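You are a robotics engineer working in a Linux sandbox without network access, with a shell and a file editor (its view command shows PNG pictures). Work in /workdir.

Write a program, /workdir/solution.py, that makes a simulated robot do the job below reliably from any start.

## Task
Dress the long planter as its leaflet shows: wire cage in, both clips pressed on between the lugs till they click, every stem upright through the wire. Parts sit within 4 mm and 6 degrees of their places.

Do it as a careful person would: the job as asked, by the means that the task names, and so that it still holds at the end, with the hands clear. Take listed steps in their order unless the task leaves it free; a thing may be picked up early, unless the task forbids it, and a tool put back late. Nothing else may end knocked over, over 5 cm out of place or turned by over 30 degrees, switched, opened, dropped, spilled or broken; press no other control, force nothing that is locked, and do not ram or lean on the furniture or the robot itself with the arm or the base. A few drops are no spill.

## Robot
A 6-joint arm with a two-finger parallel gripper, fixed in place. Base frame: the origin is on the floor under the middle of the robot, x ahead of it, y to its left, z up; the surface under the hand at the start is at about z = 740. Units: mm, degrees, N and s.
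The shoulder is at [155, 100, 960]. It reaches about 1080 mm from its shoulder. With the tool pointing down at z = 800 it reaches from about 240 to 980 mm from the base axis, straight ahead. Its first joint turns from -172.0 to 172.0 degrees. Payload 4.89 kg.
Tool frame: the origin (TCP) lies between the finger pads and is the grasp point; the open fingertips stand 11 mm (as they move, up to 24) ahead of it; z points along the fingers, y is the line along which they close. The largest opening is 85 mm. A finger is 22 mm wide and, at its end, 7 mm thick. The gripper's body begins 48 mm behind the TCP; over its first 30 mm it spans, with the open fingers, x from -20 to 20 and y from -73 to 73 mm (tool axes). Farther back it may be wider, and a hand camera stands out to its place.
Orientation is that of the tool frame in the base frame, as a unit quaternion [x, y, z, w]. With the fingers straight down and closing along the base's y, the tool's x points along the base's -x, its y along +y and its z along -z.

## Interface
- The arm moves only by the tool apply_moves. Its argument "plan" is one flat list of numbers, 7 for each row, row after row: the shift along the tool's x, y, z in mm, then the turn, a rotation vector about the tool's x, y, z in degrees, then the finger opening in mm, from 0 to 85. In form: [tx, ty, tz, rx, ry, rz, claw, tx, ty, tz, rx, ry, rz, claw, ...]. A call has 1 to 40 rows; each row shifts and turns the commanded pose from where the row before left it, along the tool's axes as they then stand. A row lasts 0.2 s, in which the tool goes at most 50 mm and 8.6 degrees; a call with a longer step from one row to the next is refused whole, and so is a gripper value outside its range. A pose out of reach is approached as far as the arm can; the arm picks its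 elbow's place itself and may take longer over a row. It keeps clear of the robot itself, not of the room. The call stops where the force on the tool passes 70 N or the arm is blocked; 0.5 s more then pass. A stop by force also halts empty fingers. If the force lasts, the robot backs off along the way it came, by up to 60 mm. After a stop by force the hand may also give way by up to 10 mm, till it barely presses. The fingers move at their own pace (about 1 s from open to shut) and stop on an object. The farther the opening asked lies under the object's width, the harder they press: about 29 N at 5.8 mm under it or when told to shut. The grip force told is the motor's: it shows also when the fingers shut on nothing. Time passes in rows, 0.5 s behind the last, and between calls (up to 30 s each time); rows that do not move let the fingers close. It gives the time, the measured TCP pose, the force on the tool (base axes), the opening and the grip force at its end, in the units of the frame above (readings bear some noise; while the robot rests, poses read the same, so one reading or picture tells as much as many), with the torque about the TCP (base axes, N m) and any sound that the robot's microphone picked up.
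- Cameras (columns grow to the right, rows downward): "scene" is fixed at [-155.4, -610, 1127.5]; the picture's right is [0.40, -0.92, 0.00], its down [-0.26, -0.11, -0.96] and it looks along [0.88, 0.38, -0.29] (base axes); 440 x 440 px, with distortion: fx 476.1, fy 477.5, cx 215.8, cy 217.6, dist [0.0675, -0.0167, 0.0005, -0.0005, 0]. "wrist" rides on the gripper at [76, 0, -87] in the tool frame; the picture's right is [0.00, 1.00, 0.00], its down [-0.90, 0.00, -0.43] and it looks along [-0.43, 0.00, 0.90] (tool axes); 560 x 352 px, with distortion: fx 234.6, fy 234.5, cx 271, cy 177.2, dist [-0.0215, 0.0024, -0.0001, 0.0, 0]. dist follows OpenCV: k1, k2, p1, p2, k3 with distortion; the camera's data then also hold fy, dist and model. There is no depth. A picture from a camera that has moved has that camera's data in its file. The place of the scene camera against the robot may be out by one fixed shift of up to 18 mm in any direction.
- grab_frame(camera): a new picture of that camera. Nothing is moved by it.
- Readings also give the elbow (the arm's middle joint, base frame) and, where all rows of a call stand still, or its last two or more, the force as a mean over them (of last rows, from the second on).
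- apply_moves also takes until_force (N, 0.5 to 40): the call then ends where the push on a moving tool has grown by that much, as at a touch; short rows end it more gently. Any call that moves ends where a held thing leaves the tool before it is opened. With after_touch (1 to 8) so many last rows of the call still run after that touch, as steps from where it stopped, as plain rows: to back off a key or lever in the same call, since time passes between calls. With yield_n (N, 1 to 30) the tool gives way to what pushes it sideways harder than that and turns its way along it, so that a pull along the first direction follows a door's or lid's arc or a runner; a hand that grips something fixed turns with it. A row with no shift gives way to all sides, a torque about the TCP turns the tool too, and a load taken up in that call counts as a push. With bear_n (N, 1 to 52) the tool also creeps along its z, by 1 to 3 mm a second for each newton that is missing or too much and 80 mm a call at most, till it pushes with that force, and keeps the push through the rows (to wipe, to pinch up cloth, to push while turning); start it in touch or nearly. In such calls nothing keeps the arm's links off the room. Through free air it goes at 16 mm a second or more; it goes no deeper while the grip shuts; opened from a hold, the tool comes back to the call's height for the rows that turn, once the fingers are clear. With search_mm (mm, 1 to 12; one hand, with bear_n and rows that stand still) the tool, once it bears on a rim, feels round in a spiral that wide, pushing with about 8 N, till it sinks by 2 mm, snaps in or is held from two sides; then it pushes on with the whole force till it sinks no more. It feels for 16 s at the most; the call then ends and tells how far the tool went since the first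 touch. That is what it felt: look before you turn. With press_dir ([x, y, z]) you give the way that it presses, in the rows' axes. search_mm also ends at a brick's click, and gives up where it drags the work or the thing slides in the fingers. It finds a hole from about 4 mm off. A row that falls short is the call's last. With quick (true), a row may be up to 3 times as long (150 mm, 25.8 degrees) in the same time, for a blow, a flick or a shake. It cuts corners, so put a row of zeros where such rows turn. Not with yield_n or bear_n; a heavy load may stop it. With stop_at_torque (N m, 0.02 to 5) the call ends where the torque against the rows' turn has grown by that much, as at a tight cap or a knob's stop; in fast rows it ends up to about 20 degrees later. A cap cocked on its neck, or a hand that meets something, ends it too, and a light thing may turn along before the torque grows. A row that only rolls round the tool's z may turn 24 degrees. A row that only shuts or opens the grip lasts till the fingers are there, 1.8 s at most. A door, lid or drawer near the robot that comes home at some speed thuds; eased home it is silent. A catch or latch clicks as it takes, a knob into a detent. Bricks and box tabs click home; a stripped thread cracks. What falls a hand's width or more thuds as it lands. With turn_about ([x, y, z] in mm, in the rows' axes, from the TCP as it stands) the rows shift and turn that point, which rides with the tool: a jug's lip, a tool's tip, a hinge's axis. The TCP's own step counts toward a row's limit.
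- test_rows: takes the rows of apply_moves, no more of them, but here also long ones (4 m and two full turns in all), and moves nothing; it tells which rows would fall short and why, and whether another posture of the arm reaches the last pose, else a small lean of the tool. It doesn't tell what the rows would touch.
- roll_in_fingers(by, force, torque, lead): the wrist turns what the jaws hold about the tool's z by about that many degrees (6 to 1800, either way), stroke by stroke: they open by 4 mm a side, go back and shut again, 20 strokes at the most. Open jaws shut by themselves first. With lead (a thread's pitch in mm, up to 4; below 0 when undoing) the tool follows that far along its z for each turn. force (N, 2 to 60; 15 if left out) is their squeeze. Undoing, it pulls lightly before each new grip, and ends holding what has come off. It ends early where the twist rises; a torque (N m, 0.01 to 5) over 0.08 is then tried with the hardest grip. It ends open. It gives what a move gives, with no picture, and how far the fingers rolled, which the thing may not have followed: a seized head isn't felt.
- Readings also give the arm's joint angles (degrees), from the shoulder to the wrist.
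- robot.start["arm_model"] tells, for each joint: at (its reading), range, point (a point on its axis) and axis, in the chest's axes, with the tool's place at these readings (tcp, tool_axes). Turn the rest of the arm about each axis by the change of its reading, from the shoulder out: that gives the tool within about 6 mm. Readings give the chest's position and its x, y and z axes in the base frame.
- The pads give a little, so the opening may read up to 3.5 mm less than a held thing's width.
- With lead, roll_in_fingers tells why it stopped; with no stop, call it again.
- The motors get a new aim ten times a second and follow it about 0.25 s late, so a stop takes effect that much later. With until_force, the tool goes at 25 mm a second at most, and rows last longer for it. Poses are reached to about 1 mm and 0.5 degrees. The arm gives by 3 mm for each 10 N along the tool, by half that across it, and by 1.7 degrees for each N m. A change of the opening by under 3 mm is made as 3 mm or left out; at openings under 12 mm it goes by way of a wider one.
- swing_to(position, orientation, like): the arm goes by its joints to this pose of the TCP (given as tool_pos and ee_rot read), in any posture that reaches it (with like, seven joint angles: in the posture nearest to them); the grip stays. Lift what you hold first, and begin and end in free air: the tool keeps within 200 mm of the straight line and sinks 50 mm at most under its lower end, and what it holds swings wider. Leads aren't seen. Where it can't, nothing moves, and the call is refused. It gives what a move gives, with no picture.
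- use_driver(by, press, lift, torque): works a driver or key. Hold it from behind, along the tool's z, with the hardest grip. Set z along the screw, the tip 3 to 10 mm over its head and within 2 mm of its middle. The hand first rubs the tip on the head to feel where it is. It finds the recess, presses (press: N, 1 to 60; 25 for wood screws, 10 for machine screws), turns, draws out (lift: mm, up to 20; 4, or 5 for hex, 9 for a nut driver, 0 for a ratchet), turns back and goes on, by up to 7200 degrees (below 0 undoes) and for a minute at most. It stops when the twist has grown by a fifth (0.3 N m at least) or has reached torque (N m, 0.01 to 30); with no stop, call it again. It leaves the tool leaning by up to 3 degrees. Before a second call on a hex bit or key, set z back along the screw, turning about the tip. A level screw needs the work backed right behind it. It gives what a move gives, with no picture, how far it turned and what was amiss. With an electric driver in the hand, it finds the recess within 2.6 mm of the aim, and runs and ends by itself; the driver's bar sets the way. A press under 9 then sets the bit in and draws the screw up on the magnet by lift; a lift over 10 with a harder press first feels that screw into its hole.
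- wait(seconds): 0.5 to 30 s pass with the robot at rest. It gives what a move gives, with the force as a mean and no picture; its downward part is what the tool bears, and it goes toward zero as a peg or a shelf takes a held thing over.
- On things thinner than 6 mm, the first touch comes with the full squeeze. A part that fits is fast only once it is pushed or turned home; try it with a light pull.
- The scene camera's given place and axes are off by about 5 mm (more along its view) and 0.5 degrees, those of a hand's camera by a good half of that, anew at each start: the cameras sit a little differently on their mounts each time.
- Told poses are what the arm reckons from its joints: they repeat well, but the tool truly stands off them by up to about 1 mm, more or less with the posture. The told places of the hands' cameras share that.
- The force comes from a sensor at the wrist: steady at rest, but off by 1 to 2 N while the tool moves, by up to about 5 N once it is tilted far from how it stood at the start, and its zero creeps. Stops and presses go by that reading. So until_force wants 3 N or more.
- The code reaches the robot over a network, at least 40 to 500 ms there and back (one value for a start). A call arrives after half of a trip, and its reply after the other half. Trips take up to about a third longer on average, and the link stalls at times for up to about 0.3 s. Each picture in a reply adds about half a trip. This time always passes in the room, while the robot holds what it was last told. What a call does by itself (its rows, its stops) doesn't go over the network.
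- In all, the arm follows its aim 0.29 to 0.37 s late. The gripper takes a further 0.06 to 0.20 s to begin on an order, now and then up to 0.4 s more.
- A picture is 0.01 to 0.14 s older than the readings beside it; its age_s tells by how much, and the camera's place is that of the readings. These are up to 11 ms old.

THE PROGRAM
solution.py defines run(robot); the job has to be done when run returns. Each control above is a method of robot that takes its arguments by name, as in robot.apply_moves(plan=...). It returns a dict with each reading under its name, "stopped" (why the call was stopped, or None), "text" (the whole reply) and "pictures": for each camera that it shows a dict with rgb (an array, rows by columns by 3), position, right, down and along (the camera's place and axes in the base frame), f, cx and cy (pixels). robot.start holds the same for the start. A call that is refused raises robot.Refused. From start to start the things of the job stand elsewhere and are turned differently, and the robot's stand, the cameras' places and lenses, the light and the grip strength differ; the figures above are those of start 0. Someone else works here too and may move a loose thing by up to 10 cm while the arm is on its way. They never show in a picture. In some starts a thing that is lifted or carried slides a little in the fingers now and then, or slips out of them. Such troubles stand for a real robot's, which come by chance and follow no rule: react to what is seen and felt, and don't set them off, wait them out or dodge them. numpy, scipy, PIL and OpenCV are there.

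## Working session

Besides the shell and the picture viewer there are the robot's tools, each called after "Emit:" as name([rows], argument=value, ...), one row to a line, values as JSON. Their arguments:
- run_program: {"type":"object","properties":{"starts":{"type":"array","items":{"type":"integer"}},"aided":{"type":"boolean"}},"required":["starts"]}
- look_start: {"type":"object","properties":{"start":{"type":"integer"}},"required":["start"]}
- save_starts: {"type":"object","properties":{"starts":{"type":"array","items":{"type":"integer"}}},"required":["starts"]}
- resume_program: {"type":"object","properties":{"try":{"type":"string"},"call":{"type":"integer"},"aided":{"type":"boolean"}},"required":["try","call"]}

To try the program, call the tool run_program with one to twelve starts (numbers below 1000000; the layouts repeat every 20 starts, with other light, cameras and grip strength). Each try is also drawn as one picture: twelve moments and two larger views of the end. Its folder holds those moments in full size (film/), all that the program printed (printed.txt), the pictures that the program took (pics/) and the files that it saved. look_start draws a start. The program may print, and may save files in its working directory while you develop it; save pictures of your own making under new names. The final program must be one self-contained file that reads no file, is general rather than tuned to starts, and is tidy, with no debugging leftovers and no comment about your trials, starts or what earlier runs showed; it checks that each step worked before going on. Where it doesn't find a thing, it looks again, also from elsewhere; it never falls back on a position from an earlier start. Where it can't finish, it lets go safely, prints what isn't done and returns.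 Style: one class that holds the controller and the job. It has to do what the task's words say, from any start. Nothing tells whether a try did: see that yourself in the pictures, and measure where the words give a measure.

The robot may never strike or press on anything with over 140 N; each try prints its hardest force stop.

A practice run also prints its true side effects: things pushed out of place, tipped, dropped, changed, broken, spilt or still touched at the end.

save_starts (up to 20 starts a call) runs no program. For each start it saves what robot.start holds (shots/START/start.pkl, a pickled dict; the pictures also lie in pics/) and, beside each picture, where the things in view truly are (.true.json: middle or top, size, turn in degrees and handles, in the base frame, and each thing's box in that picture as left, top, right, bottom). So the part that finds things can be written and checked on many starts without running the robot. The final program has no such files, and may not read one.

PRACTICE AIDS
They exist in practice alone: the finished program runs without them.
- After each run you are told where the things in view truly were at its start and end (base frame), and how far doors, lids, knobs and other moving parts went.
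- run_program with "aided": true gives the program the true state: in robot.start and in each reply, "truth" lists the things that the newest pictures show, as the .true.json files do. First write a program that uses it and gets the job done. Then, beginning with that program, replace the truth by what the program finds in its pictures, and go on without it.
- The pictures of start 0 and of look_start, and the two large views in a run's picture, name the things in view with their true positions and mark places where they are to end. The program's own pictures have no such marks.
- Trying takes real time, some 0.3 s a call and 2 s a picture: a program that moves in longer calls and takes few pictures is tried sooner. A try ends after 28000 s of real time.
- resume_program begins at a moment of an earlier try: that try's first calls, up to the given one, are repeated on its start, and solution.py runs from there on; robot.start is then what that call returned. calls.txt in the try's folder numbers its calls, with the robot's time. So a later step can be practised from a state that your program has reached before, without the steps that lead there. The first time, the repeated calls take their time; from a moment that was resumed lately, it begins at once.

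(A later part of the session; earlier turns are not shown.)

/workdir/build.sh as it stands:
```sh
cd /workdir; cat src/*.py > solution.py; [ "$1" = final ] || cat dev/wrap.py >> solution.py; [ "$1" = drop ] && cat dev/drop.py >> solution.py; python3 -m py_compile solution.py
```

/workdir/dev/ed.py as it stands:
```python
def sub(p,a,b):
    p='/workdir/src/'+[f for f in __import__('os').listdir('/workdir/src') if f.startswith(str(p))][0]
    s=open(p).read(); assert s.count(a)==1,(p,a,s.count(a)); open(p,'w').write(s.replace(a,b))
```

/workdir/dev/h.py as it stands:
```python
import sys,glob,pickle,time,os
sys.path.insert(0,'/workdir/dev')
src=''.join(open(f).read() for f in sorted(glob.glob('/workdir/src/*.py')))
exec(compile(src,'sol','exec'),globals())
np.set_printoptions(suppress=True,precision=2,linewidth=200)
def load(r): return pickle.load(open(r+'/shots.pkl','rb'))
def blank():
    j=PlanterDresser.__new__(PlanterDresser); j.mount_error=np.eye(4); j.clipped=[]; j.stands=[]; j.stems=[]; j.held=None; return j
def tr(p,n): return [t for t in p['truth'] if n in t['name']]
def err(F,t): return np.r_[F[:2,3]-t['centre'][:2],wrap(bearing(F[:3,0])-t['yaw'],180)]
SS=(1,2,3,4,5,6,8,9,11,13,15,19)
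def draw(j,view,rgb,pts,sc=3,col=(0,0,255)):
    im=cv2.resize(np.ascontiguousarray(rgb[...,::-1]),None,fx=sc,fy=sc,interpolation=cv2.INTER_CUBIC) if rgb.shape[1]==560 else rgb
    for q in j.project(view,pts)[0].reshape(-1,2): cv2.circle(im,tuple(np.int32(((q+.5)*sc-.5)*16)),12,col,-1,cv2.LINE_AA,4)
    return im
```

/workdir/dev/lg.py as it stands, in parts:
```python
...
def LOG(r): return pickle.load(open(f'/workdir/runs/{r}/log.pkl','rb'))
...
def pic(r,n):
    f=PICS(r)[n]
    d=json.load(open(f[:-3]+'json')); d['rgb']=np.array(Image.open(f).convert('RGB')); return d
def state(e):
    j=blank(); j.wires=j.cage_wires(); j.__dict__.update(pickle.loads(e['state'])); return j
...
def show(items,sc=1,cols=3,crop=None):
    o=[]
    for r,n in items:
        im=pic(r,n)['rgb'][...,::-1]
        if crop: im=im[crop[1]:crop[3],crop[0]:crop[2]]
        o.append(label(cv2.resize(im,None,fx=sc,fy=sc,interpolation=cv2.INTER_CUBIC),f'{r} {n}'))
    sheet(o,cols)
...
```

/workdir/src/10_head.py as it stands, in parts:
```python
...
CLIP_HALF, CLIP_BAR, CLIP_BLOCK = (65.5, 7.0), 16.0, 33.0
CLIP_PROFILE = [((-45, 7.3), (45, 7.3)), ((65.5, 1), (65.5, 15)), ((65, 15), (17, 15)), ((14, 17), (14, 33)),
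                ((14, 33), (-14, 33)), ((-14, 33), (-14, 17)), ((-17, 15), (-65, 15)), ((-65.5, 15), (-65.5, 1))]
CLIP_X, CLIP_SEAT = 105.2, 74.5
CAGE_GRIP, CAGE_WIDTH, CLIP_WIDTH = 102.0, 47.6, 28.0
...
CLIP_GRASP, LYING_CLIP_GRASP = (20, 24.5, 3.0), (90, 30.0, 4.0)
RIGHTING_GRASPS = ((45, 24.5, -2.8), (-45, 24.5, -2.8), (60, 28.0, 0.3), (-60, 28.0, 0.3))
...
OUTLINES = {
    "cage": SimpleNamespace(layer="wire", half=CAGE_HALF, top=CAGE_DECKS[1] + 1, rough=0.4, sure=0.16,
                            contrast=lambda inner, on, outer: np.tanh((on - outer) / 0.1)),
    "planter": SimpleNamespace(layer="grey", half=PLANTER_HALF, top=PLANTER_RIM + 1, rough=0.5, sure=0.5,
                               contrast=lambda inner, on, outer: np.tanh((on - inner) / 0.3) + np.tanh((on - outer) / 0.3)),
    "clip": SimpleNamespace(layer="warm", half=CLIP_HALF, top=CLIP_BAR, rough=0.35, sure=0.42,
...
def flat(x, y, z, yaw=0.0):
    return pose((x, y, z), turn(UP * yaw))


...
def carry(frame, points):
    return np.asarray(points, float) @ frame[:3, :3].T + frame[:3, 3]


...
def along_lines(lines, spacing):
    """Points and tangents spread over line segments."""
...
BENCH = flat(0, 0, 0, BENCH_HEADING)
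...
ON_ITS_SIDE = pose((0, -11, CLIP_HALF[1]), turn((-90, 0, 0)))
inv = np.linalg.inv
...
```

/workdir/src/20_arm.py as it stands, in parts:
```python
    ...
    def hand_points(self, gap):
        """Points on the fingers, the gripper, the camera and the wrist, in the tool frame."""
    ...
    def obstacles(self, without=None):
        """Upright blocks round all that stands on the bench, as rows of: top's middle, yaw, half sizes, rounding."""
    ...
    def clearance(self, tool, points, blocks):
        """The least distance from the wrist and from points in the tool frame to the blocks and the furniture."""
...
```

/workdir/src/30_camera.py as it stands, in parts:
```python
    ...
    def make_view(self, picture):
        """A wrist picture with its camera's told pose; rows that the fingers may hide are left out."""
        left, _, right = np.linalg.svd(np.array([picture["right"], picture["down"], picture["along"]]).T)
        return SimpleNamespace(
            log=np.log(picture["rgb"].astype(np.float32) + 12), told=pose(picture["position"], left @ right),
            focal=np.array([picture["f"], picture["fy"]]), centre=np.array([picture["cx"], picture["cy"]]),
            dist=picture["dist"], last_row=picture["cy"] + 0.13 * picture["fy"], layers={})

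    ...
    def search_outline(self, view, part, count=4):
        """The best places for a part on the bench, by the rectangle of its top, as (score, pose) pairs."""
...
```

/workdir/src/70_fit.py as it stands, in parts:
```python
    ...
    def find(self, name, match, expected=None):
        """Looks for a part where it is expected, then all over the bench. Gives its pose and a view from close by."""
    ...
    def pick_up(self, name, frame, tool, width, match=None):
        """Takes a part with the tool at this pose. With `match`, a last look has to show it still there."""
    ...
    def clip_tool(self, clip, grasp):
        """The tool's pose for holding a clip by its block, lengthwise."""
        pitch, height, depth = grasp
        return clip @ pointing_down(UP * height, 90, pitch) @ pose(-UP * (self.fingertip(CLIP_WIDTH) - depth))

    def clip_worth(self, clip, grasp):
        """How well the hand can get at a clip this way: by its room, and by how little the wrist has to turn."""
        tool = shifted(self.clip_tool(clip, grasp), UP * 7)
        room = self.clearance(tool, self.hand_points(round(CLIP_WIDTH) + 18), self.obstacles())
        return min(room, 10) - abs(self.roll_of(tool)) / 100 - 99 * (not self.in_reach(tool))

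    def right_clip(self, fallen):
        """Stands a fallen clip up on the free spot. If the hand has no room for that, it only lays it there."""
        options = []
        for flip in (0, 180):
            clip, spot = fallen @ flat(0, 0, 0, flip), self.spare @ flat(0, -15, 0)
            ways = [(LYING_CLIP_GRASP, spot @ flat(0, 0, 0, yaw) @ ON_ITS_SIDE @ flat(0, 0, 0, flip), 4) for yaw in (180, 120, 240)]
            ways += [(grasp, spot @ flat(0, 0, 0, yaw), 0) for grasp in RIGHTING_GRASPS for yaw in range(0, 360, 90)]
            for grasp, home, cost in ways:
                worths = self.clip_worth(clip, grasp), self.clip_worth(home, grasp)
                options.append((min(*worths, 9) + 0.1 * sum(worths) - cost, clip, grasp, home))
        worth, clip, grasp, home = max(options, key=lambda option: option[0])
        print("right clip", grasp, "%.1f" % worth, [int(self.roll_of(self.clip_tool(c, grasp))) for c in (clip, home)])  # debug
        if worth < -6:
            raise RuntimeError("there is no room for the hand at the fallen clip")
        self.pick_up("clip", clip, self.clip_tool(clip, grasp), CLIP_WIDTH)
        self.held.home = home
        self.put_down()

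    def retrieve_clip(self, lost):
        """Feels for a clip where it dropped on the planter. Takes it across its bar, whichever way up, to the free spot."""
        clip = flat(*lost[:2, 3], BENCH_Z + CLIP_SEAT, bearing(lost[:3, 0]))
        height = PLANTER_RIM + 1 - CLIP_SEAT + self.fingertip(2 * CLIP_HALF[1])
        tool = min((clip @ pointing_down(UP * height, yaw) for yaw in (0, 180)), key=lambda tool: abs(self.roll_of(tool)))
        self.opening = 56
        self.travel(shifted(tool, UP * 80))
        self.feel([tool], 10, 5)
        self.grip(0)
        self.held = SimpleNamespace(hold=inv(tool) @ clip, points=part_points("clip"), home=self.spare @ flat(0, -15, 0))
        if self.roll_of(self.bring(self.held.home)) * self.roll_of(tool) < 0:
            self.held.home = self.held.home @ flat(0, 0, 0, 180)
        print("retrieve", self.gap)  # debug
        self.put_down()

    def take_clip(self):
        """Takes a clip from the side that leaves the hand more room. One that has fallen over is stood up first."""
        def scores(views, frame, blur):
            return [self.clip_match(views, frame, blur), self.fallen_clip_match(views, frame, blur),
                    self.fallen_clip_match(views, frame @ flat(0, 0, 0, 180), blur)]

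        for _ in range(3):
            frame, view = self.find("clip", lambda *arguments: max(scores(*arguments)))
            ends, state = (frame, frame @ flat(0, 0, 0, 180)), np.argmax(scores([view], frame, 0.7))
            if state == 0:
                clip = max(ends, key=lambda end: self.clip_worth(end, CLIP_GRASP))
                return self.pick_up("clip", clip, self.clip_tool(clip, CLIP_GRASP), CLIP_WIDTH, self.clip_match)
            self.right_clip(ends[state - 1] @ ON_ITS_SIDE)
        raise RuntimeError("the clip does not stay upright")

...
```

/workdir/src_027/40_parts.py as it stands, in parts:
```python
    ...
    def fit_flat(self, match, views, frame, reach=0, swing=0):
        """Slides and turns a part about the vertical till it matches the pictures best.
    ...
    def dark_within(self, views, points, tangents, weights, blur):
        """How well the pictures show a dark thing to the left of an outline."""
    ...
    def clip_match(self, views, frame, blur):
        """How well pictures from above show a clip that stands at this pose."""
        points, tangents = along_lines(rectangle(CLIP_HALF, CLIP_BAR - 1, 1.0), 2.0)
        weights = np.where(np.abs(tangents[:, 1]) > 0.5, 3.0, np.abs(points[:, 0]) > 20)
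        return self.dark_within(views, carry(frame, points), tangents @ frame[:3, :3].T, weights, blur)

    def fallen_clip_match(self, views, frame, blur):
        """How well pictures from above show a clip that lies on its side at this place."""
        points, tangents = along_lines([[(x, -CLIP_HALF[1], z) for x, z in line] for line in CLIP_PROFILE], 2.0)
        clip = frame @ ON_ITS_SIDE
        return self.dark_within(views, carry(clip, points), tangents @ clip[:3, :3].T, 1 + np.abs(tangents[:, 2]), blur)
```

```bash
cd /workdir; for s in 74 80; do python3 dev/lg.py d 029_start$s 58 71 | cut -c1-170; done; cat > dev/t59.py <<'E'
exec(open('/workdir/dev/lg.py').read())
def nxt(r,a,key): return next(e['n'] for e in LOG(r) if e['n']>a and e['call']=='grab_frame' and key in e['where'])
items=[]
for s in (74,75,79,80,81):
    r='029_start%d'%s; w=[e['n'] for e in LOG(r) if e['call']=='wait'][0]; items.append((r,nxt(r,w,'locate_pl')))
r='029_start76'; ns=[e['n'] for e in LOG(r) if e['call']=='grab_frame' and 'pick_up' in e['where']]; items+=[(r,ns[-1]-2),(r,ns[-1])]
r='029_start77'; ns=[e['n'] for e in LOG(r) if e['call']=='grab_frame' and 'pick_up' in e['where']]; items+=[(r,ns[-1]-2)]
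show(items,1.15,4,(100,0,460,260))
E
python3 dev/t59.py
```

```text
 58 ferry<feel_clip_in<set_clip<<lambda><p uvz  671.4  136.3  887.8 r -90 s 20 F[1 1 1] g28.0  
 59 ferry<feel_clip_in<set_clip<<lambda><p uvz  671.3  136.3  887.7 r -90 s 20 F[1 1 1] g37.9  
 60 ferry<feel_clip_in<set_clip<<lambda><p uvz  671.3  136.3  887.7 r -90 s 20 F[1 1 1] g37.9  
 61 grip<let_go<put_down<persist<dress     uvz  671.3  136.3  887.7 r -90 s 20 F[1 1 1] g14.8  
 62 let_go<put_down<persist<dress          uvz  671.0  145.2  911.6 r -90 s 20 F[2 1 0] g14.8  
 63 let_go<put_down<persist<dress          uvz  670.6  145.4  966.9 r -90 s 20 F[2 1 1] g14.8  
 64 travel<retrieve_clip<set_clip<<lambda> uvz  671.8  130.1  930.1 r   0 s  0 F[1 0 1] g56.0  
 65 feel<retrieve_clip<set_clip<<lambda><p uvz  672.6  130.4  857.5 r   1 s  0 F[0 0 2] g56.0 stopped in row 9: the force on the tool changed by as much a 
 66 grip<retrieve_clip<set_clip<<lambda><p uvz  672.2  129.7  862.7 r   0 s  0 F[-2  1 13] g0.0  
 67 grip<let_go<put_down<retrieve_clip<set uvz  672.0  129.6  862.7 r   0 s  0 F[0 0 0] g14.8  
 68 let_go<put_down<retrieve_clip<set_clip uvz  671.3  128.6  887.3 r   0 s  0 F[0 0 0] g14.8  
 69 let_go<put_down<retrieve_clip<set_clip uvz  671.3  128.5  942.5 r   0 s  0 F[0 0 0] g14.8  
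 70 travel<look<find<locate_planter<set_cl uvz  735.7  234.1  989.2 r   0 s 14 F[0 0 1] g14.8  
 71 snap<look<find<locate_planter<set_clip
 58 ferry<feel_clip_in<set_clip<<lambda><p uvz  670.1  134.8  887.2 r -97 s 20 F[0 0 0] g28.1  
 59 ferry<feel_clip_in<set_clip<<lambda><p uvz  670.0  134.8  887.3 r -97 s 20 F[0 0 0] g38.1  
 60 ferry<feel_clip_in<set_clip<<lambda><p uvz  670.0  134.8  887.3 r -97 s 20 F[0 0 0] g38.1  
 61 grip<let_go<put_down<persist<dress     uvz  670.0  134.8  887.3 r -97 s 20 F[0 0 0] g14.8  
 62 let_go<put_down<persist<dress          uvz  671.0  142.4  910.9 r -97 s 20 F[0 1 1] g15.2  
 63 let_go<put_down<persist<dress          uvz  670.9  142.4  966.0 r -97 s 20 F[1 1 0] g15.2  
 64 travel<retrieve_clip<set_clip<<lambda> uvz  669.1  128.8  929.4 r  -7 s  0 F[0 0 0] g55.9  
 65 feel<retrieve_clip<set_clip<<lambda><p uvz  669.2  128.8  857.3 r  -7 s  0 F[1 0 1] g55.9 stopped in row 8: the force on the tool changed by as much a 
 66 grip<retrieve_clip<set_clip<<lambda><p uvz  668.9  128.7  857.5 r  -7 s  0 F[0 0 0] g0.0  
 67 grip<let_go<put_down<retrieve_clip<set uvz  669.0  128.8  857.6 r  -7 s  0 F[0 0 0] g14.8  
 68 let_go<put_down<retrieve_clip<set_clip uvz  668.6  128.4  882.6 r  -7 s  0 F[1 0 0] g14.8  
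 69 let_go<put_down<retrieve_clip<set_clip uvz  668.4  128.5  937.8 r  -7 s  0 F[0 0 0] g14.8  
 70 travel<look<find<locate_planter<set_cl uvz  747.1  231.1  990.0 r  -0 s 14 F[0 0 0] g14.8  
 71 snap<look<find<locate_planter<set_clip
```

View /workdir/v/a.png

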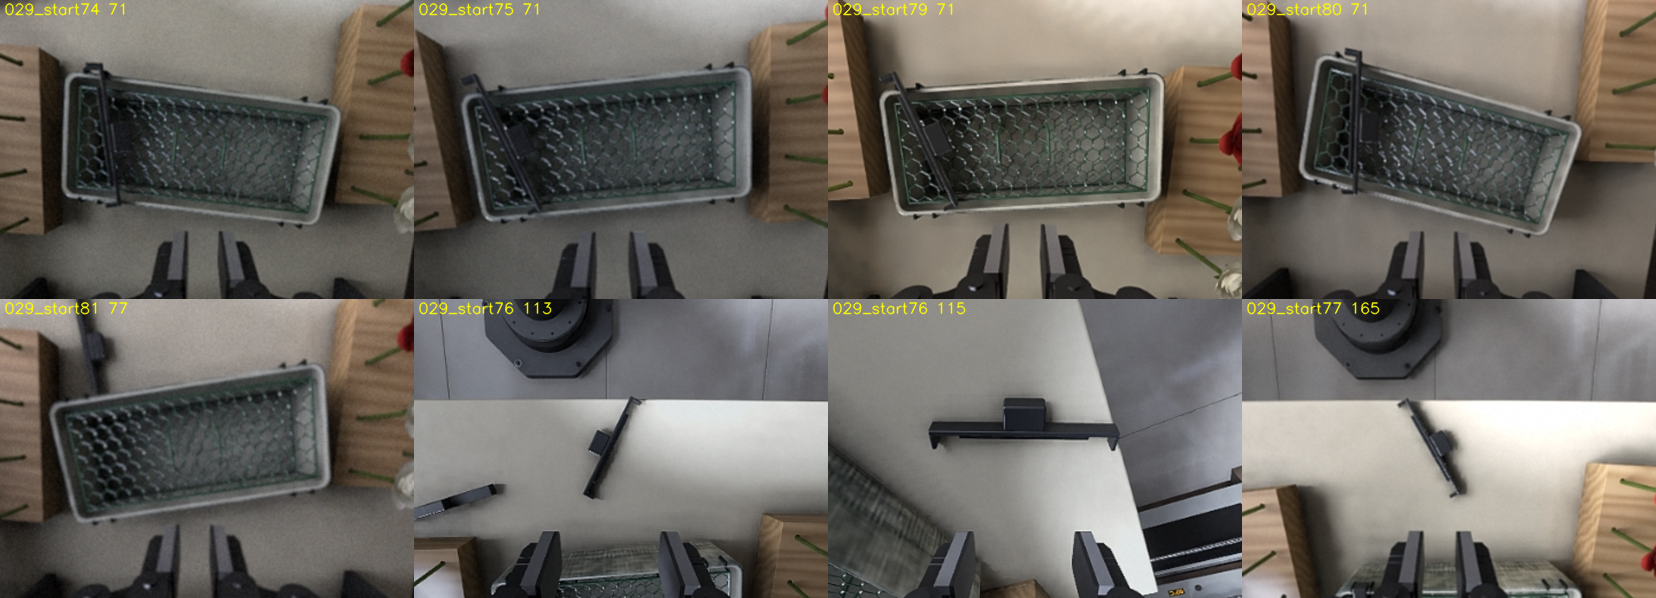

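```bash
cd /workdir; cat > dev/t60.py <<'E'
exec(open('/workdir/dev/lg.py').read())
def run1(r,n):
    L=LOG(r); j=state(L[n-1]); v=j.make_view(pic(r,n)); part=OUTLINES['clip']
    m=max(e['n'] for e in L if e['n']<n and 'snap<look<overviews' in e['where']); o=j.make_view(pic(r,m))
    eye=v.told[:3,3]
    sc,frame=min(j.search_outline(o,part),key=lambda p:np.hypot(*(p[1][:3,3]-eye)[:2]))
    return j,v,frame,sc
if __name__=='__main__':
  for r,n in (('029_start76',113),('029_start77',165),('027_start64',88),('027_start64',100),('027_start65',90),('029_start81',next(e['n'] for e in LOG('029_start81') if e['n']>100 and 'snap<look<find<take' in e['where']))):
    j,v,frame,sc=run1(r,n); out=[]
    for m,f in ((j.clip_match,frame),(j.fallen_clip_match,frame),(j.fallen_clip_match,frame@flat(0,0,0,180))):
        g,s=j.fit_flat(m,[v],f,10,3); out.append('%.2f %s'%(s,(inv(frame)@g)[:2,3].round()))
    print(r,n,'%.2f'%sc,carry(inv(BENCH),frame[:3,3]).round(),out)
E
python3 dev/t60.py; python3 dev/lg.py s "029_start76:113 029_start77:165" 5 2 "(200,70,340,190)"
```

```text
029_start76 113 0.74 [477. 217. 740.] ['0.67 [-3. -2.]', '0.69 [-3.  1.]', '0.42 [-3. -2.]']
029_start77 165 0.66 [479. 217. 740.] ['0.45 [-3. -3.]', '0.41 [-3. -2.]', '0.28 [ 3. -2.]']
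027_start64 88 0.69 [463. 379. 740.] ['0.52 [2. 4.]', '0.33 [2. 1.]', '0.63 [2. 1.]']
027_start64 100 0.62 [497. 223. 740.] ['0.39 [-2. -5.]', '0.30 [-2. -1.]', '0.53 [-1. -0.]']
027_start65 90 0.52 [459. 254. 740.] ['0.31 [-1. -3.]', '0.22 [-1. -0.]', '0.46 [-1.  0.]']
029_start81 101 0.59 [675. 373. 740.] ['0.19 [ 4. -3.]', '0.17 [ 3. -9.]', '0.17 [12. -2.]']
```

View /workdir/v/a.png

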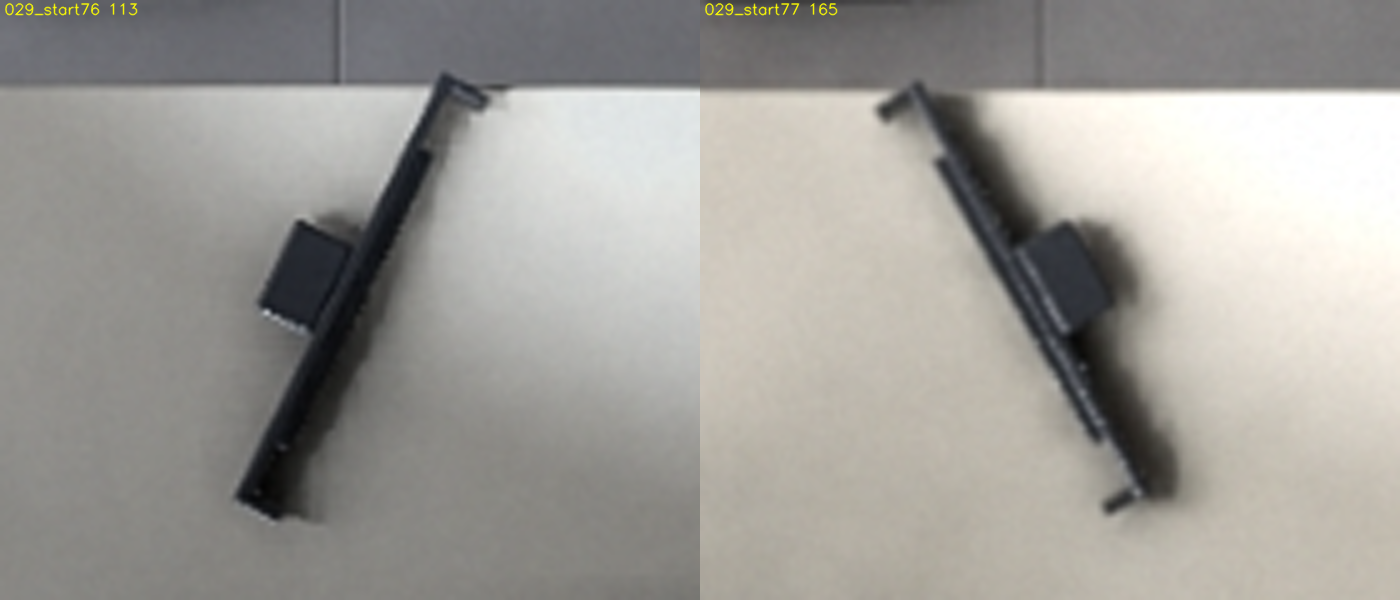

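```bash
cd /workdir; cat > dev/t61.py <<'E'
exec(open('/workdir/dev/lg.py').read())
exec(open('/workdir/dev/t60.py').read().split('\n',1)[1].split('if __name__')[0])
def block(j,views,frame,blur):
    points, tangents = along_lines([[(x, -CLIP_HALF[1], z) for x, z in line] for line in CLIP_PROFILE[3:6]], 2.0)
    clip = frame @ ON_ITS_SIDE
    return j.dark_within(views, carry(clip, points), tangents @ clip[:3, :3].T, 1 + np.abs(tangents[:, 2]), blur)
rows=[]
for r in sorted(glob.glob('/workdir/runs/02[6789]_start*')):
    r=r.split('/')[-1]; L=LOG(r); seen=0
    for i,e in enumerate(L[:-1]):
        if 'snap<look<find<take_clip' in e['where'] and 'pick_up' in L[i+1]['where'] and seen<4:
            seen+=1
            j=state(e); v=j.make_view(pic(r,e['n'])); eye=v.told[:3,3]; part=OUTLINES['clip']
            sc,frame=min(j.search_outline(v,part),key=lambda p:np.hypot(*(p[1][:3,3]-eye)[:2]))
            up=j.fit_flat(j.clip_match,[v],frame,6,3)
            g,s=max((j.fit_flat(j.fallen_clip_match,[v],up[0]@flat(0,0,0,a),8,0) for a in (0,180)),key=lambda p:p[1])
            rows.append((block(j,[v],g,.7),up[1],s,r[:3]+r[-3:],e['n'],'R' if 'right_clip' in L[i+1]['where'] else 'U'))
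rows.sort()
print(len(rows)); print(' | '.join('%.2f u%.2f f%.2f %s:%d%s'%x for x in rows[-42:]))
print('max f of U', sorted(round(x[2],2) for x in rows if x[5]=='U')[-12:])
E
time python3 dev/t61.py
```

```text
114
0.01 u0.53 f0.31 029t81:81U | 0.01 u0.69 f0.34 028t79:69U | 0.01 u0.58 f0.31 026t63:71U | 0.01 u0.70 f0.34 029t79:75U | 0.01 u0.68 f0.34 027t67:70U | 0.01 u0.62 f0.31 027t69:100U | 0.01 u0.56 f0.34 029t81:65U | 0.01 u0.62 f0.32 028t74:84U | 0.01 u0.62 f0.32 027t64:70U | 0.02 u0.70 f0.35 027t68:85U | 0.02 u0.62 f0.32 028t78:70U | 0.02 u0.62 f0.31 029t74:75U | 0.02 u0.69 f0.34 029t79:111U | 0.02 u0.59 f0.27 027t69:70U | 0.02 u0.66 f0.34 028t74:53U | 0.02 u0.69 f0.35 029t79:93U | 0.02 u0.60 f0.31 029t75:93U | 0.02 u0.46 f0.49 027t67:132U | 0.02 u0.55 f0.32 028t72:113U | 0.02 u0.66 f0.33 027t66:114U | 0.02 u0.62 f0.32 029t74:93U | 0.02 u0.60 f0.31 029t75:75U | 0.02 u0.61 f0.32 029t75:111U | 0.03 u0.66 f0.33 027t70:102U | 0.03 u0.59 f0.32 027t65:103U | 0.05 u0.46 f0.49 027t67:124U | 0.16 u0.49 f0.52 028t76:207U | 0.37 u0.31 f0.46 027t65:90R | 0.39 u0.39 f0.53 027t64:100R | 0.42 u0.41 f0.50 029t73:120R | 0.47 u0.45 f0.48 029t77:111R | 0.49 u0.46 f0.64 029t73:88R | 0.49 u0.51 f0.61 028t72:100R | 0.49 u0.50 f0.61 027t66:102R | 0.50 u0.54 f0.64 029t76:69R | 0.54 u0.39 f0.62 027t70:90R | 0.54 u0.67 f0.68 029t76:89U | 0.55 u0.44 f0.64 028t78:88R | 0.55 u0.52 f0.64 027t64:88R | 0.59 u0.67 f0.69 029t76:81U | 0.61 u0.39 f0.59 027t69:88R | 0.65 u0.55 f0.67 027t71:94R
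max f of U [np.float64(0.35), np.float64(0.36), np.float64(0.36), np.float64(0.36), np.float64(0.36), np.float64(0.36), np.float64(0.37), np.float64(0.49), np.float64(0.49), np.float64(0.52), np.float64(0.68), np.float64(0.69)]
real	1m54.810s
user	2m1.220s
sys	0m3.844s
```

```bash
cd /workdir; cat > /tmp/e.py <<'E'
exec(open('/workdir/dev/ed.py').read())
sub(40,'''    def fallen_clip_match(self, views, frame, blur):
        """How well pictures from above show a clip that lies on its side at this place."""
        points, tangents = along_lines([[(x, -CLIP_HALF[1], z) for x, z in line] for line in CLIP_PROFILE], 2.0)
''','''    def fallen_clip_match(self, views, frame, blur, profile=CLIP_PROFILE):
        """How well pictures from above show these lines of a clip that lies on its side at this place."""
        points, tangents = along_lines([[(x, -CLIP_HALF[1], z) for x, z in line] for line in profile], 2.0)
''')
sub(10,'''CLIP_PROFILE = [((-45, 7.3), (45, 7.3)), ((65.5, 1), (65.5, 15)), ((65, 15), (17, 15)), ((14, 17), (14, 33)),
                ((14, 33), (-14, 33)), ((-14, 33), (-14, 17)), ((-17, 15), (-65, 15)), ((-65.5, 15), (-65.5, 1))]''',
'''BLOCK_PROFILE = [((14, 17), (14, 33)), ((14, 33), (-14, 33)), ((-14, 33), (-14, 17))]
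CLIP_PROFILE = [((-45, 7.3), (45, 7.3)), ((65.5, 1), (65.5, 15)), ((65, 15), (17, 15)), *BLOCK_PROFILE,
                ((-17, 15), (-65, 15)), ((-65.5, 15), (-65.5, 1))]''')
s=open('/workdir/src/70_fit.py').read()
a=s.index('        def scores(views, frame, blur):'); b=s.index('        raise RuntimeError("the clip does not stay upright")')
s=s[:a]+'''        def ends(frame):
            return frame, frame @ flat(0, 0, 0, 180)

        def match(views, frame, blur):
            return max(self.clip_match(views, frame, blur), *(1.15 * self.fallen_clip_match(views, end, blur) for end in ends(frame)))

        for _ in range(3):
            frame, view = self.find("clip", match)
            fallen = max((self.fit_flat(self.fallen_clip_match, [view], end, 8) for end in ends(frame)), key=lambda fit: fit[1])[0]
            # With its shadow a fallen clip looks as wide as one that stands, but its block sticks out.
            if self.fallen_clip_match([view], fallen, 0.7, BLOCK_PROFILE) < 0.22:
                clip = max(ends(frame), key=lambda end: self.clip_worth(end, CLIP_GRASP))
                return self.pick_up("clip", clip, self.clip_tool(clip, CLIP_GRASP), CLIP_WIDTH, self.clip_match)
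            self.right_clip(fallen @ ON_ITS_SIDE)
'''+s[b:]
open('/workdir/src/70_fit.py','w').write(s)
sub(70,'''            clip, spot = fallen @ flat(0, 0, 0, flip), self.spare @ flat(0, -15, 0)
            ways = [(LYING_CLIP_GRASP, spot @ flat(0, 0, 0, yaw) @ ON_ITS_SIDE @ flat(0, 0, 0, flip), 4) for yaw in (180, 120, 240)]
            ways += [(grasp, spot @ flat(0, 0, 0, yaw), 0) for grasp in RIGHTING_GRASPS for yaw in range(0, 360, 90)]
''','''            clip, lying = fallen @ flat(0, 0, 0, flip), ON_ITS_SIDE @ flat(0, 0, 0, flip)
            ways = [(LYING_CLIP_GRASP, self.spare @ flat(0, 0, 0, yaw) @ lying, 4) for yaw in (180, 120, 240)]
            ways += [(grasp, self.spare @ flat(0, -8, 0, yaw), 0) for grasp in RIGHTING_GRASPS for yaw in range(0, 360, 90)]
''')
sub(70,'''        self.opening = 56
''','''        rooms = {gap: self.clearance(tool, self.hand_points(gap), self.obstacles()) for gap in (55, 65, 75, 85)}
        self.opening = max(rooms, key=lambda gap: min(rooms[gap], 0) + gap / 10)
''')
sub(70,'home=self.spare @ flat(0, -15, 0))','home=self.spare)')
sub(70,'print("retrieve", self.gap)','print("retrieve", self.gap, {g: int(r) for g, r in rooms.items()})')
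E
python3 /tmp/e.py; sed -i 's/^CAP = .*/CAP = 215/' dev/wrap.py; sh build.sh drop; echo done
```

```text
done
```

Emit:
run_program(starts=[74,75,76,77,79,80,81,82], aided=true)

```text
start 74: the program ran to its end; ended at 327 s after 145 calls; force stops 0; side effects: none; picture: runs/030_start74/film.png
truly, at the start (base frame, mm): long planter middle [648.0, -320.0, 783.0], turned -142.0 degrees; wire cage middle [512.0, -204.0, 790.0], turned -134.0 degrees; tall pink dahlia middle [747.0, -71.0, 845.0], turned -138.0 degrees; tall orange ranunculus middle [790.0, -119.0, 833.0], turned -138.0 degrees; tall orange ranunculus middle [456.0, -497.0, 833.0], turned -140.0 degrees; tall green sprig middle [836.0, -170.0, 845.0], turned -138.0 degrees; tall green sprig middle [500.0, -548.0, 845.0], turned -140.0 degrees; short white ranunculus middle [804.0, -223.0, 819.0], turned -138.0 degrees; short white ranunculus middle [558.0, -523.0, 819.0], turned -140.0 degrees; short white ranunculus middle [765.0, -180.0, 819.0], turned -138.0 degrees; short white ranunculus middle [521.0, -479.0, 819.0], turned -140.0 degrees; short red rose middle [727.0, -137.0, 813.0], turned -138.0 degrees; short red rose middle [483.0, -435.0, 813.0], turned -140.0 degrees; short red rose middle [688.0, -94.0, 813.0], turned -138.0 degrees; short red rose middle [445.0, -390.0, 813.0], turned -140.0 degrees; rim clip middle [630.0, -30.0, 756.0], turned -33.0 degrees
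truly, at the end (base frame, mm): long planter middle [648.0, -320.0, 783.0], turned -142.0 degrees; wire cage middle [648.0, -319.0, 796.0], turned -142.0 degrees; tall pink dahlia middle [747.0, -71.0, 845.0], turned -138.0 degrees; tall orange ranunculus middle [790.0, -119.0, 833.0], turned -138.0 degrees; tall orange ranunculus middle [456.0, -497.0, 833.0], turned -140.0 degrees; tall green sprig middle [836.0, -170.0, 845.0], turned -138.0 degrees; tall green sprig middle [500.0, -548.0, 845.0], turned -140.0 degrees; short white ranunculus middle [804.0, -223.0, 819.0], turned -138.0 degrees; short white ranunculus middle [558.0, -523.0, 819.0], turned -140.0 degrees; short white ranunculus middle [765.0, -180.0, 819.0], turned -138.0 degrees; short white ranunculus middle [521.0, -479.0, 819.0], turned -140.0 degrees; short red rose middle [727.0, -137.0, 813.0], turned -138.0 degrees; short red rose middle [483.0, -435.0, 813.0], turned -140.0 degrees; short red rose middle [688.0, -94.0, 813.0], turned -138.0 degrees; short red rose middle [445.0, -390.0, 813.0], turned -140.0 degrees; rim clip middle [565.0, -384.0, 831.0], turned -142.0 degrees
CAP 145 calls 326.5 cpu 63 real 397

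start 75: the program ran to its end; ended at 598 s after 215 calls; force stops 0; side effects: none; picture: runs/030_start75/film.png
truly, at the start (base frame, mm): long planter middle [624.0, -302.0, 783.0], turned -130.0 degrees; wire cage middle [518.0, -195.0, 790.0], turned -138.0 degrees; tall pink dahlia middle [734.0, -69.0, 845.0], turned -129.0 degrees; tall orange ranunculus middle [784.0, -109.0, 833.0], turned -129.0 degrees; tall orange ranunculus middle [429.0, -490.0, 833.0], turned -130.0 degrees; tall green sprig middle [837.0, -152.0, 845.0], turned -129.0 degrees; tall green sprig middle [481.0, -533.0, 845.0], turned -130.0 degrees; short white ranunculus middle [814.0, -210.0, 819.0], turned -129.0 degrees; short white ranunculus middle [535.0, -499.0, 819.0], turned -130.0 degrees; short white ranunculus middle [769.0, -174.0, 819.0], turned -129.0 degrees; short white ranunculus middle [490.0, -462.0, 819.0], turned -130.0 degrees; short red rose middle [724.0, -137.0, 813.0], turned -129.0 degrees; short red rose middle [446.0, -424.0, 813.0], turned -130.0 degrees; short red rose middle [679.0, -100.0, 813.0], turned -129.0 degrees; short red rose middle [401.0, -387.0, 813.0], turned -130.0 degrees; rim clip middle [655.0, -17.0, 756.0], turned -52.0 degrees
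truly, at the end (base frame, mm): long planter middle [619.0, -309.0, 783.0], turned -129.0 degrees; wire cage middle [620.0, -308.0, 796.0], turned -129.0 degrees; tall pink dahlia middle [734.0, -69.0, 845.0], turned -129.0 degrees; tall orange ranunculus middle [784.0, -109.0, 833.0], turned -129.0 degrees; tall orange ranunculus middle [429.0, -490.0, 833.0], turned -130.0 degrees; tall green sprig middle [837.0, -152.0, 845.0], turned -129.0 degrees; tall green sprig middle [481.0, -533.0, 845.0], turned -130.0 degrees; short white ranunculus middle [814.0, -210.0, 819.0], turned -129.0 degrees; short white ranunculus middle [535.0, -499.0, 819.0], turned -130.0 degrees; short white ranunculus middle [769.0, -174.0, 819.0], turned -129.0 degrees; short white ranunculus middle [490.0, -462.0, 819.0], turned -130.0 degrees; short red rose middle [724.0, -137.0, 813.0], turned -129.0 degrees; short red rose middle [446.0, -424.0, 813.0], turned -130.0 degrees; short red rose middle [679.0, -100.0, 813.0], turned -129.0 degrees; short red rose middle [401.0, -387.0, 813.0], turned -130.0 degrees; rim clip middle [553.0, -391.0, 831.0], turned -129.0 degrees
CAP 215 calls 598.2 cpu 123 real 635

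start 76: the program ran to its end; ended at 495 s after 206 calls; force stops 0; side effects: none; picture: runs/030_start76/film.png
truly, at the start (base frame, mm): long planter middle [634.0, -311.0, 783.0], turned -130.0 degrees; wire cage middle [504.0, -195.0, 790.0], turned -131.0 degrees; tall pink dahlia middle [780.0, -78.0, 845.0], turned -136.0 degrees; tall orange ranunculus middle [824.0, -124.0, 833.0], turned -136.0 degrees; tall orange ranunculus middle [468.0, -529.0, 833.0], turned -134.0 degrees; tall green sprig middle [871.0, -173.0, 845.0], turned -136.0 degrees; tall green sprig middle [517.0, -576.0, 845.0], turned -134.0 degrees; short white ranunculus middle [842.0, -228.0, 819.0], turned -136.0 degrees; short white ranunculus middle [573.0, -545.0, 819.0], turned -134.0 degrees; short white ranunculus middle [802.0, -186.0, 819.0], turned -136.0 degrees; short white ranunculus middle [531.0, -505.0, 819.0], turned -134.0 degrees; short red rose middle [761.0, -144.0, 813.0], turned -136.0 degrees; short red rose middle [489.0, -465.0, 813.0], turned -134.0 degrees; short red rose middle [721.0, -103.0, 813.0], turned -136.0 degrees; short red rose middle [447.0, -425.0, 813.0], turned -134.0 degrees; rim clip middle [638.0, -1.0, 756.0], turned -44.0 degrees
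truly, at the end (base frame, mm): long planter middle [634.0, -311.0, 783.0], turned -130.0 degrees; wire cage middle [634.0, -311.0, 796.0], turned -130.0 degrees; tall pink dahlia middle [780.0, -78.0, 845.0], turned -136.0 degrees; tall orange ranunculus middle [824.0, -124.0, 833.0], turned -136.0 degrees; tall orange ranunculus middle [468.0, -529.0, 833.0], turned -134.0 degrees; tall green sprig middle [871.0, -173.0, 845.0], turned -136.0 degrees; tall green sprig middle [517.0, -576.0, 845.0], turned -134.0 degrees; short white ranunculus middle [842.0, -228.0, 819.0], turned -136.0 degrees; short white ranunculus middle [573.0, -545.0, 819.0], turned -134.0 degrees; short white ranunculus middle [802.0, -186.0, 819.0], turned -136.0 degrees; short white ranunculus middle [531.0, -505.0, 819.0], turned -134.0 degrees; short red rose middle [761.0, -144.0, 813.0], turned -136.0 degrees; short red rose middle [489.0, -465.0, 813.0], turned -134.0 degrees; short red rose middle [721.0, -103.0, 813.0], turned -136.0 degrees; short red rose middle [447.0, -425.0, 813.0], turned -134.0 degrees; rim clip middle [566.0, -391.0, 831.0], turned -130.0 degrees
CAP 206 calls 495.2 cpu 89 real 570

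start 77: the program ran to its end; ended at 398 s after 161 calls; force stops 0; side effects: none; picture: runs/030_start77/film.png
truly, at the start (base frame, mm): long planter middle [656.0, -317.0, 783.0], turned -134.0 degrees; wire cage middle [497.0, -195.0, 790.0], turned -135.0 degrees; tall pink dahlia middle [724.0, -42.0, 845.0], turned -138.0 degrees; tall orange ranunculus middle [767.0, -89.0, 833.0], turned -138.0 degrees; tall orange ranunculus middle [423.0, -481.0, 833.0], turned -129.0 degrees; tall green sprig middle [813.0, -140.0, 845.0], turned -138.0 degrees; tall green sprig middle [476.0, -524.0, 845.0], turned -129.0 degrees; short white ranunculus middle [782.0, -193.0, 819.0], turned -138.0 degrees; short white ranunculus middle [529.0, -489.0, 819.0], turned -129.0 degrees; short white ranunculus middle [743.0, -151.0, 819.0], turned -138.0 degrees; short white ranunculus middle [484.0, -452.0, 819.0], turned -129.0 degrees; short red rose middle [704.0, -107.0, 813.0], turned -138.0 degrees; short red rose middle [439.0, -415.0, 813.0], turned -129.0 degrees; short red rose middle [665.0, -64.0, 813.0], turned -138.0 degrees; short red rose middle [394.0, -379.0, 813.0], turned -129.0 degrees; rim clip middle [629.0, -7.0, 756.0], turned -44.0 degrees
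truly, at the end (base frame, mm): long planter middle [656.0, -317.0, 783.0], turned -134.0 degrees; wire cage middle [656.0, -317.0, 796.0], turned -134.0 degrees; tall pink dahlia middle [724.0, -42.0, 845.0], turned -138.0 degrees; tall orange ranunculus middle [767.0, -89.0, 833.0], turned -138.0 degrees; tall orange ranunculus middle [423.0, -481.0, 833.0], turned -129.0 degrees; tall green sprig middle [813.0, -140.0, 845.0], turned -138.0 degrees; tall green sprig middle [476.0, -524.0, 845.0], turned -129.0 degrees; short white ranunculus middle [782.0, -193.0, 819.0], turned -138.0 degrees; short white ranunculus middle [529.0, -489.0, 819.0], turned -129.0 degrees; short white ranunculus middle [743.0, -151.0, 819.0], turned -138.0 degrees; short white ranunculus middle [484.0, -452.0, 819.0], turned -129.0 degrees; short red rose middle [704.0, -107.0, 813.0], turned -138.0 degrees; short red rose middle [439.0, -415.0, 813.0], turned -129.0 degrees; short red rose middle [665.0, -64.0, 813.0], turned -138.0 degrees; short red rose middle [394.0, -379.0, 813.0], turned -129.0 degrees; rim clip middle [583.0, -393.0, 831.0], turned -134.0 degrees
Not done: the second clip; finding the planter; all stems. 161 calls 397.8 cpu 89 real 469

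start 79: the program ran to its end; ended at 399 s after 167 calls; force stops 0; side effects: none; picture: runs/030_start79/film.png
truly, at the start (base frame, mm): long planter middle [618.0, -306.0, 783.0], turned -131.0 degrees; wire cage middle [500.0, -194.0, 790.0], turned -135.0 degrees; tall pink dahlia middle [760.0, -104.0, 845.0], turned -136.0 degrees; tall orange ranunculus middle [804.0, -151.0, 833.0], turned -136.0 degrees; tall orange ranunculus middle [401.0, -467.0, 833.0], turned -132.0 degrees; tall green sprig middle [852.0, -200.0, 845.0], turned -136.0 degrees; tall green sprig middle [451.0, -512.0, 845.0], turned -132.0 degrees; short white ranunculus middle [822.0, -254.0, 819.0], turned -136.0 degrees; short white ranunculus middle [506.0, -479.0, 819.0], turned -132.0 degrees; short white ranunculus middle [782.0, -213.0, 819.0], turned -136.0 degrees; short white ranunculus middle [462.0, -441.0, 819.0], turned -131.0 degrees; short red rose middle [742.0, -170.0, 813.0], turned -136.0 degrees; short red rose middle [419.0, -402.0, 813.0], turned -132.0 degrees; short red rose middle [701.0, -129.0, 813.0], turned -136.0 degrees; short red rose middle [375.0, -364.0, 813.0], turned -132.0 degrees; rim clip middle [685.0, -56.0, 756.0], turned -61.0 degrees
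truly, at the end (base frame, mm): long planter middle [618.0, -306.0, 783.0], turned -131.0 degrees; wire cage middle [619.0, -306.0, 796.0], turned -131.0 degrees; tall pink dahlia middle [760.0, -104.0, 845.0], turned -136.0 degrees; tall orange ranunculus middle [804.0, -151.0, 833.0], turned -136.0 degrees; tall orange ranunculus middle [401.0, -467.0, 833.0], turned -132.0 degrees; tall green sprig middle [852.0, -200.0, 845.0], turned -136.0 degrees; tall green sprig middle [451.0, -512.0, 845.0], turned -132.0 degrees; short white ranunculus middle [822.0, -254.0, 819.0], turned -136.0 degrees; short white ranunculus middle [506.0, -479.0, 819.0], turned -132.0 degrees; short white ranunculus middle [782.0, -213.0, 819.0], turned -136.0 degrees; short white ranunculus middle [462.0, -441.0, 819.0], turned -131.0 degrees; short red rose middle [742.0, -170.0, 813.0], turned -136.0 degrees; short red rose middle [419.0, -402.0, 813.0], turned -132.0 degrees; short red rose middle [701.0, -129.0, 813.0], turned -136.0 degrees; short red rose middle [375.0, -364.0, 813.0], turned -132.0 degrees; rim clip middle [494.0, -187.0, 753.0], turned -135.0 degrees
Not done: the second clip; finding the planter; all stems. 167 calls 398.5 cpu 78 real 464

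start 80: the program ran to its end; ended at 570 s after 215 calls; force stops 0; side effects: none; picture: runs/030_start80/film.png
truly, at the start (base frame, mm): long planter middle [653.0, -328.0, 783.0], turned -149.0 degrees; wire cage middle [509.0, -208.0, 790.0], turned -135.0 degrees; tall pink dahlia middle [722.0, -39.0, 845.0], turned -136.0 degrees; tall orange ranunculus middle [767.0, -86.0, 833.0], turned -136.0 degrees; tall orange ranunculus middle [429.0, -480.0, 833.0], turned -137.0 degrees; tall green sprig middle [814.0, -135.0, 845.0], turned -136.0 degrees; tall green sprig middle [476.0, -530.0, 845.0], turned -137.0 degrees; short white ranunculus middle [785.0, -189.0, 819.0], turned -136.0 degrees; short white ranunculus middle [533.0, -502.0, 819.0], turned -137.0 degrees; short white ranunculus middle [744.0, -148.0, 819.0], turned -136.0 degrees; short white ranunculus middle [493.0, -459.0, 819.0], turned -137.0 degrees; short red rose middle [704.0, -105.0, 813.0], turned -136.0 degrees; short red rose middle [453.0, -417.0, 813.0], turned -137.0 degrees; short red rose middle [663.0, -64.0, 813.0], turned -136.0 degrees; short red rose middle [414.0, -375.0, 813.0], turned -137.0 degrees; rim clip middle [626.0, -17.0, 756.0], turned -42.0 degrees
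truly, at the end (base frame, mm): long planter middle [665.0, -320.0, 783.0], turned -149.0 degrees; wire cage middle [665.0, -320.0, 796.0], turned -149.0 degrees; tall pink dahlia middle [722.0, -39.0, 845.0], turned -136.0 degrees; tall orange ranunculus middle [767.0, -86.0, 833.0], turned -136.0 degrees; tall orange ranunculus middle [429.0, -480.0, 833.0], turned -137.0 degrees; tall green sprig middle [814.0, -135.0, 845.0], turned -136.0 degrees; tall green sprig middle [476.0, -530.0, 845.0], turned -137.0 degrees; short white ranunculus middle [785.0, -189.0, 819.0], turned -136.0 degrees; short white ranunculus middle [533.0, -502.0, 819.0], turned -137.0 degrees; short white ranunculus middle [744.0, -148.0, 819.0], turned -136.0 degrees; short white ranunculus middle [493.0, -459.0, 819.0], turned -137.0 degrees; short red rose middle [704.0, -105.0, 813.0], turned -136.0 degrees; short red rose middle [453.0, -417.0, 813.0], turned -137.0 degrees; short red rose middle [663.0, -64.0, 813.0], turned -136.0 degrees; short red rose middle [414.0, -375.0, 813.0], turned -137.0 degrees; rim clip middle [575.0, -374.0, 831.0], turned 31.0 degrees
CAP 215 calls 569.7 cpu 112 real 659

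start 81: the program ran to its end; ended at 452 s after 190 calls; force stops 0; side effects: none; picture: runs/030_start81/film.png
truly, at the start (base frame, mm): long planter middle [635.0, -335.0, 783.0], turned -127.0 degrees; wire cage middle [516.0, -211.0, 790.0], turned -126.0 degrees; tall pink dahlia middle [726.0, -76.0, 845.0], turned -138.0 degrees; tall orange ranunculus middle [769.0, -124.0, 833.0], turned -138.0 degrees; tall orange ranunculus middle [439.0, -499.0, 833.0], turned -140.0 degrees; tall green sprig middle [815.0, -174.0, 845.0], turned -138.0 degrees; tall green sprig middle [482.0, -551.0, 845.0], turned -140.0 degrees; short white ranunculus middle [783.0, -228.0, 819.0], turned -138.0 degrees; short white ranunculus middle [541.0, -526.0, 819.0], turned -140.0 degrees; short white ranunculus middle [745.0, -185.0, 819.0], turned -138.0 degrees; short white ranunculus middle [504.0, -482.0, 819.0], turned -140.0 degrees; short red rose middle [706.0, -141.0, 813.0], turned -138.0 degrees; short red rose middle [467.0, -437.0, 813.0], turned -140.0 degrees; short red rose middle [667.0, -98.0, 813.0], turned -138.0 degrees; short red rose middle [429.0, -393.0, 813.0], turned -140.0 degrees; rim clip middle [646.0, -34.0, 756.0], turned -32.0 degrees
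truly, at the end (base frame, mm): long planter middle [635.0, -335.0, 783.0], turned -127.0 degrees; wire cage middle [636.0, -334.0, 796.0], turned -127.0 degrees; tall pink dahlia middle [726.0, -76.0, 845.0], turned -138.0 degrees; tall orange ranunculus middle [769.0, -124.0, 833.0], turned -138.0 degrees; tall orange ranunculus middle [439.0, -499.0, 833.0], turned -140.0 degrees; tall green sprig middle [815.0, -174.0, 845.0], turned -138.0 degrees; tall green sprig middle [482.0, -551.0, 845.0], turned -140.0 degrees; short white ranunculus middle [783.0, -228.0, 819.0], turned -138.0 degrees; short white ranunculus middle [541.0, -526.0, 819.0], turned -140.0 degrees; short white ranunculus middle [745.0, -185.0, 819.0], turned -138.0 degrees; short white ranunculus middle [504.0, -482.0, 819.0], turned -140.0 degrees; short red rose middle [706.0, -141.0, 813.0], turned -138.0 degrees; short red rose middle [467.0, -437.0, 813.0], turned -140.0 degrees; short red rose middle [667.0, -98.0, 813.0], turned -138.0 degrees; short red rose middle [429.0, -393.0, 813.0], turned -140.0 degrees; rim clip middle [699.0, -251.0, 831.0], turned 52.0 degrees
CAP 190 calls 452.2 cpu 106 real 540

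start 82: the program ran to its end; ended at 368 s after 158 calls; force stops 0; side effects: none; picture: runs/030_start82/film.png
truly, at the start (base frame, mm): long planter middle [652.0, -310.0, 783.0], turned -135.0 degrees; wire cage middle [522.0, -217.0, 790.0], turned -145.0 degrees; tall pink dahlia middle [781.0, -99.0, 845.0], turned -136.0 degrees; tall orange ranunculus middle [826.0, -144.0, 833.0], turned -136.0 degrees; tall orange ranunculus middle [503.0, -539.0, 833.0], turned -122.0 degrees; tall green sprig middle [874.0, -193.0, 845.0], turned -136.0 degrees; tall green sprig middle [560.0, -576.0, 845.0], turned -122.0 degrees; short white ranunculus middle [845.0, -248.0, 819.0], turned -136.0 degrees; short white ranunculus middle [608.0, -534.0, 819.0], turned -122.0 degrees; short white ranunculus middle [804.0, -207.0, 819.0], turned -135.0 degrees; short white ranunculus middle [559.0, -503.0, 819.0], turned -122.0 degrees; short red rose middle [763.0, -165.0, 813.0], turned -136.0 degrees; short red rose middle [510.0, -472.0, 813.0], turned -122.0 degrees; short red rose middle [723.0, -124.0, 813.0], turned -135.0 degrees; short red rose middle [461.0, -441.0, 813.0], turned -122.0 degrees; rim clip middle [638.0, -18.0, 756.0], turned -43.0 degrees
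truly, at the end (base frame, mm): long planter middle [652.0, -310.0, 783.0], turned -135.0 degrees; wire cage middle [651.0, -309.0, 796.0], turned -135.0 degrees; tall pink dahlia middle [781.0, -99.0, 845.0], turned -136.0 degrees; tall orange ranunculus middle [826.0, -144.0, 833.0], turned -136.0 degrees; tall orange ranunculus middle [503.0, -539.0, 833.0], turned -122.0 degrees; tall green sprig middle [874.0, -193.0, 845.0], turned -136.0 degrees; tall green sprig middle [560.0, -576.0, 845.0], turned -122.0 degrees; short white ranunculus middle [845.0, -248.0, 819.0], turned -136.0 degrees; short white ranunculus middle [608.0, -534.0, 819.0], turned -122.0 degrees; short white ranunculus middle [804.0, -207.0, 819.0], turned -135.0 degrees; short white ranunculus middle [559.0, -503.0, 819.0], turned -122.0 degrees; short red rose middle [763.0, -165.0, 813.0], turned -136.0 degrees; short red rose middle [510.0, -472.0, 813.0], turned -122.0 degrees; short red rose middle [723.0, -124.0, 813.0], turned -135.0 degrees; short red rose middle [461.0, -441.0, 813.0], turned -122.0 degrees; rim clip middle [726.0, -235.0, 831.0], turned 46.0 degrees
CAP 158 calls 367.8 cpu 67 real 434
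```

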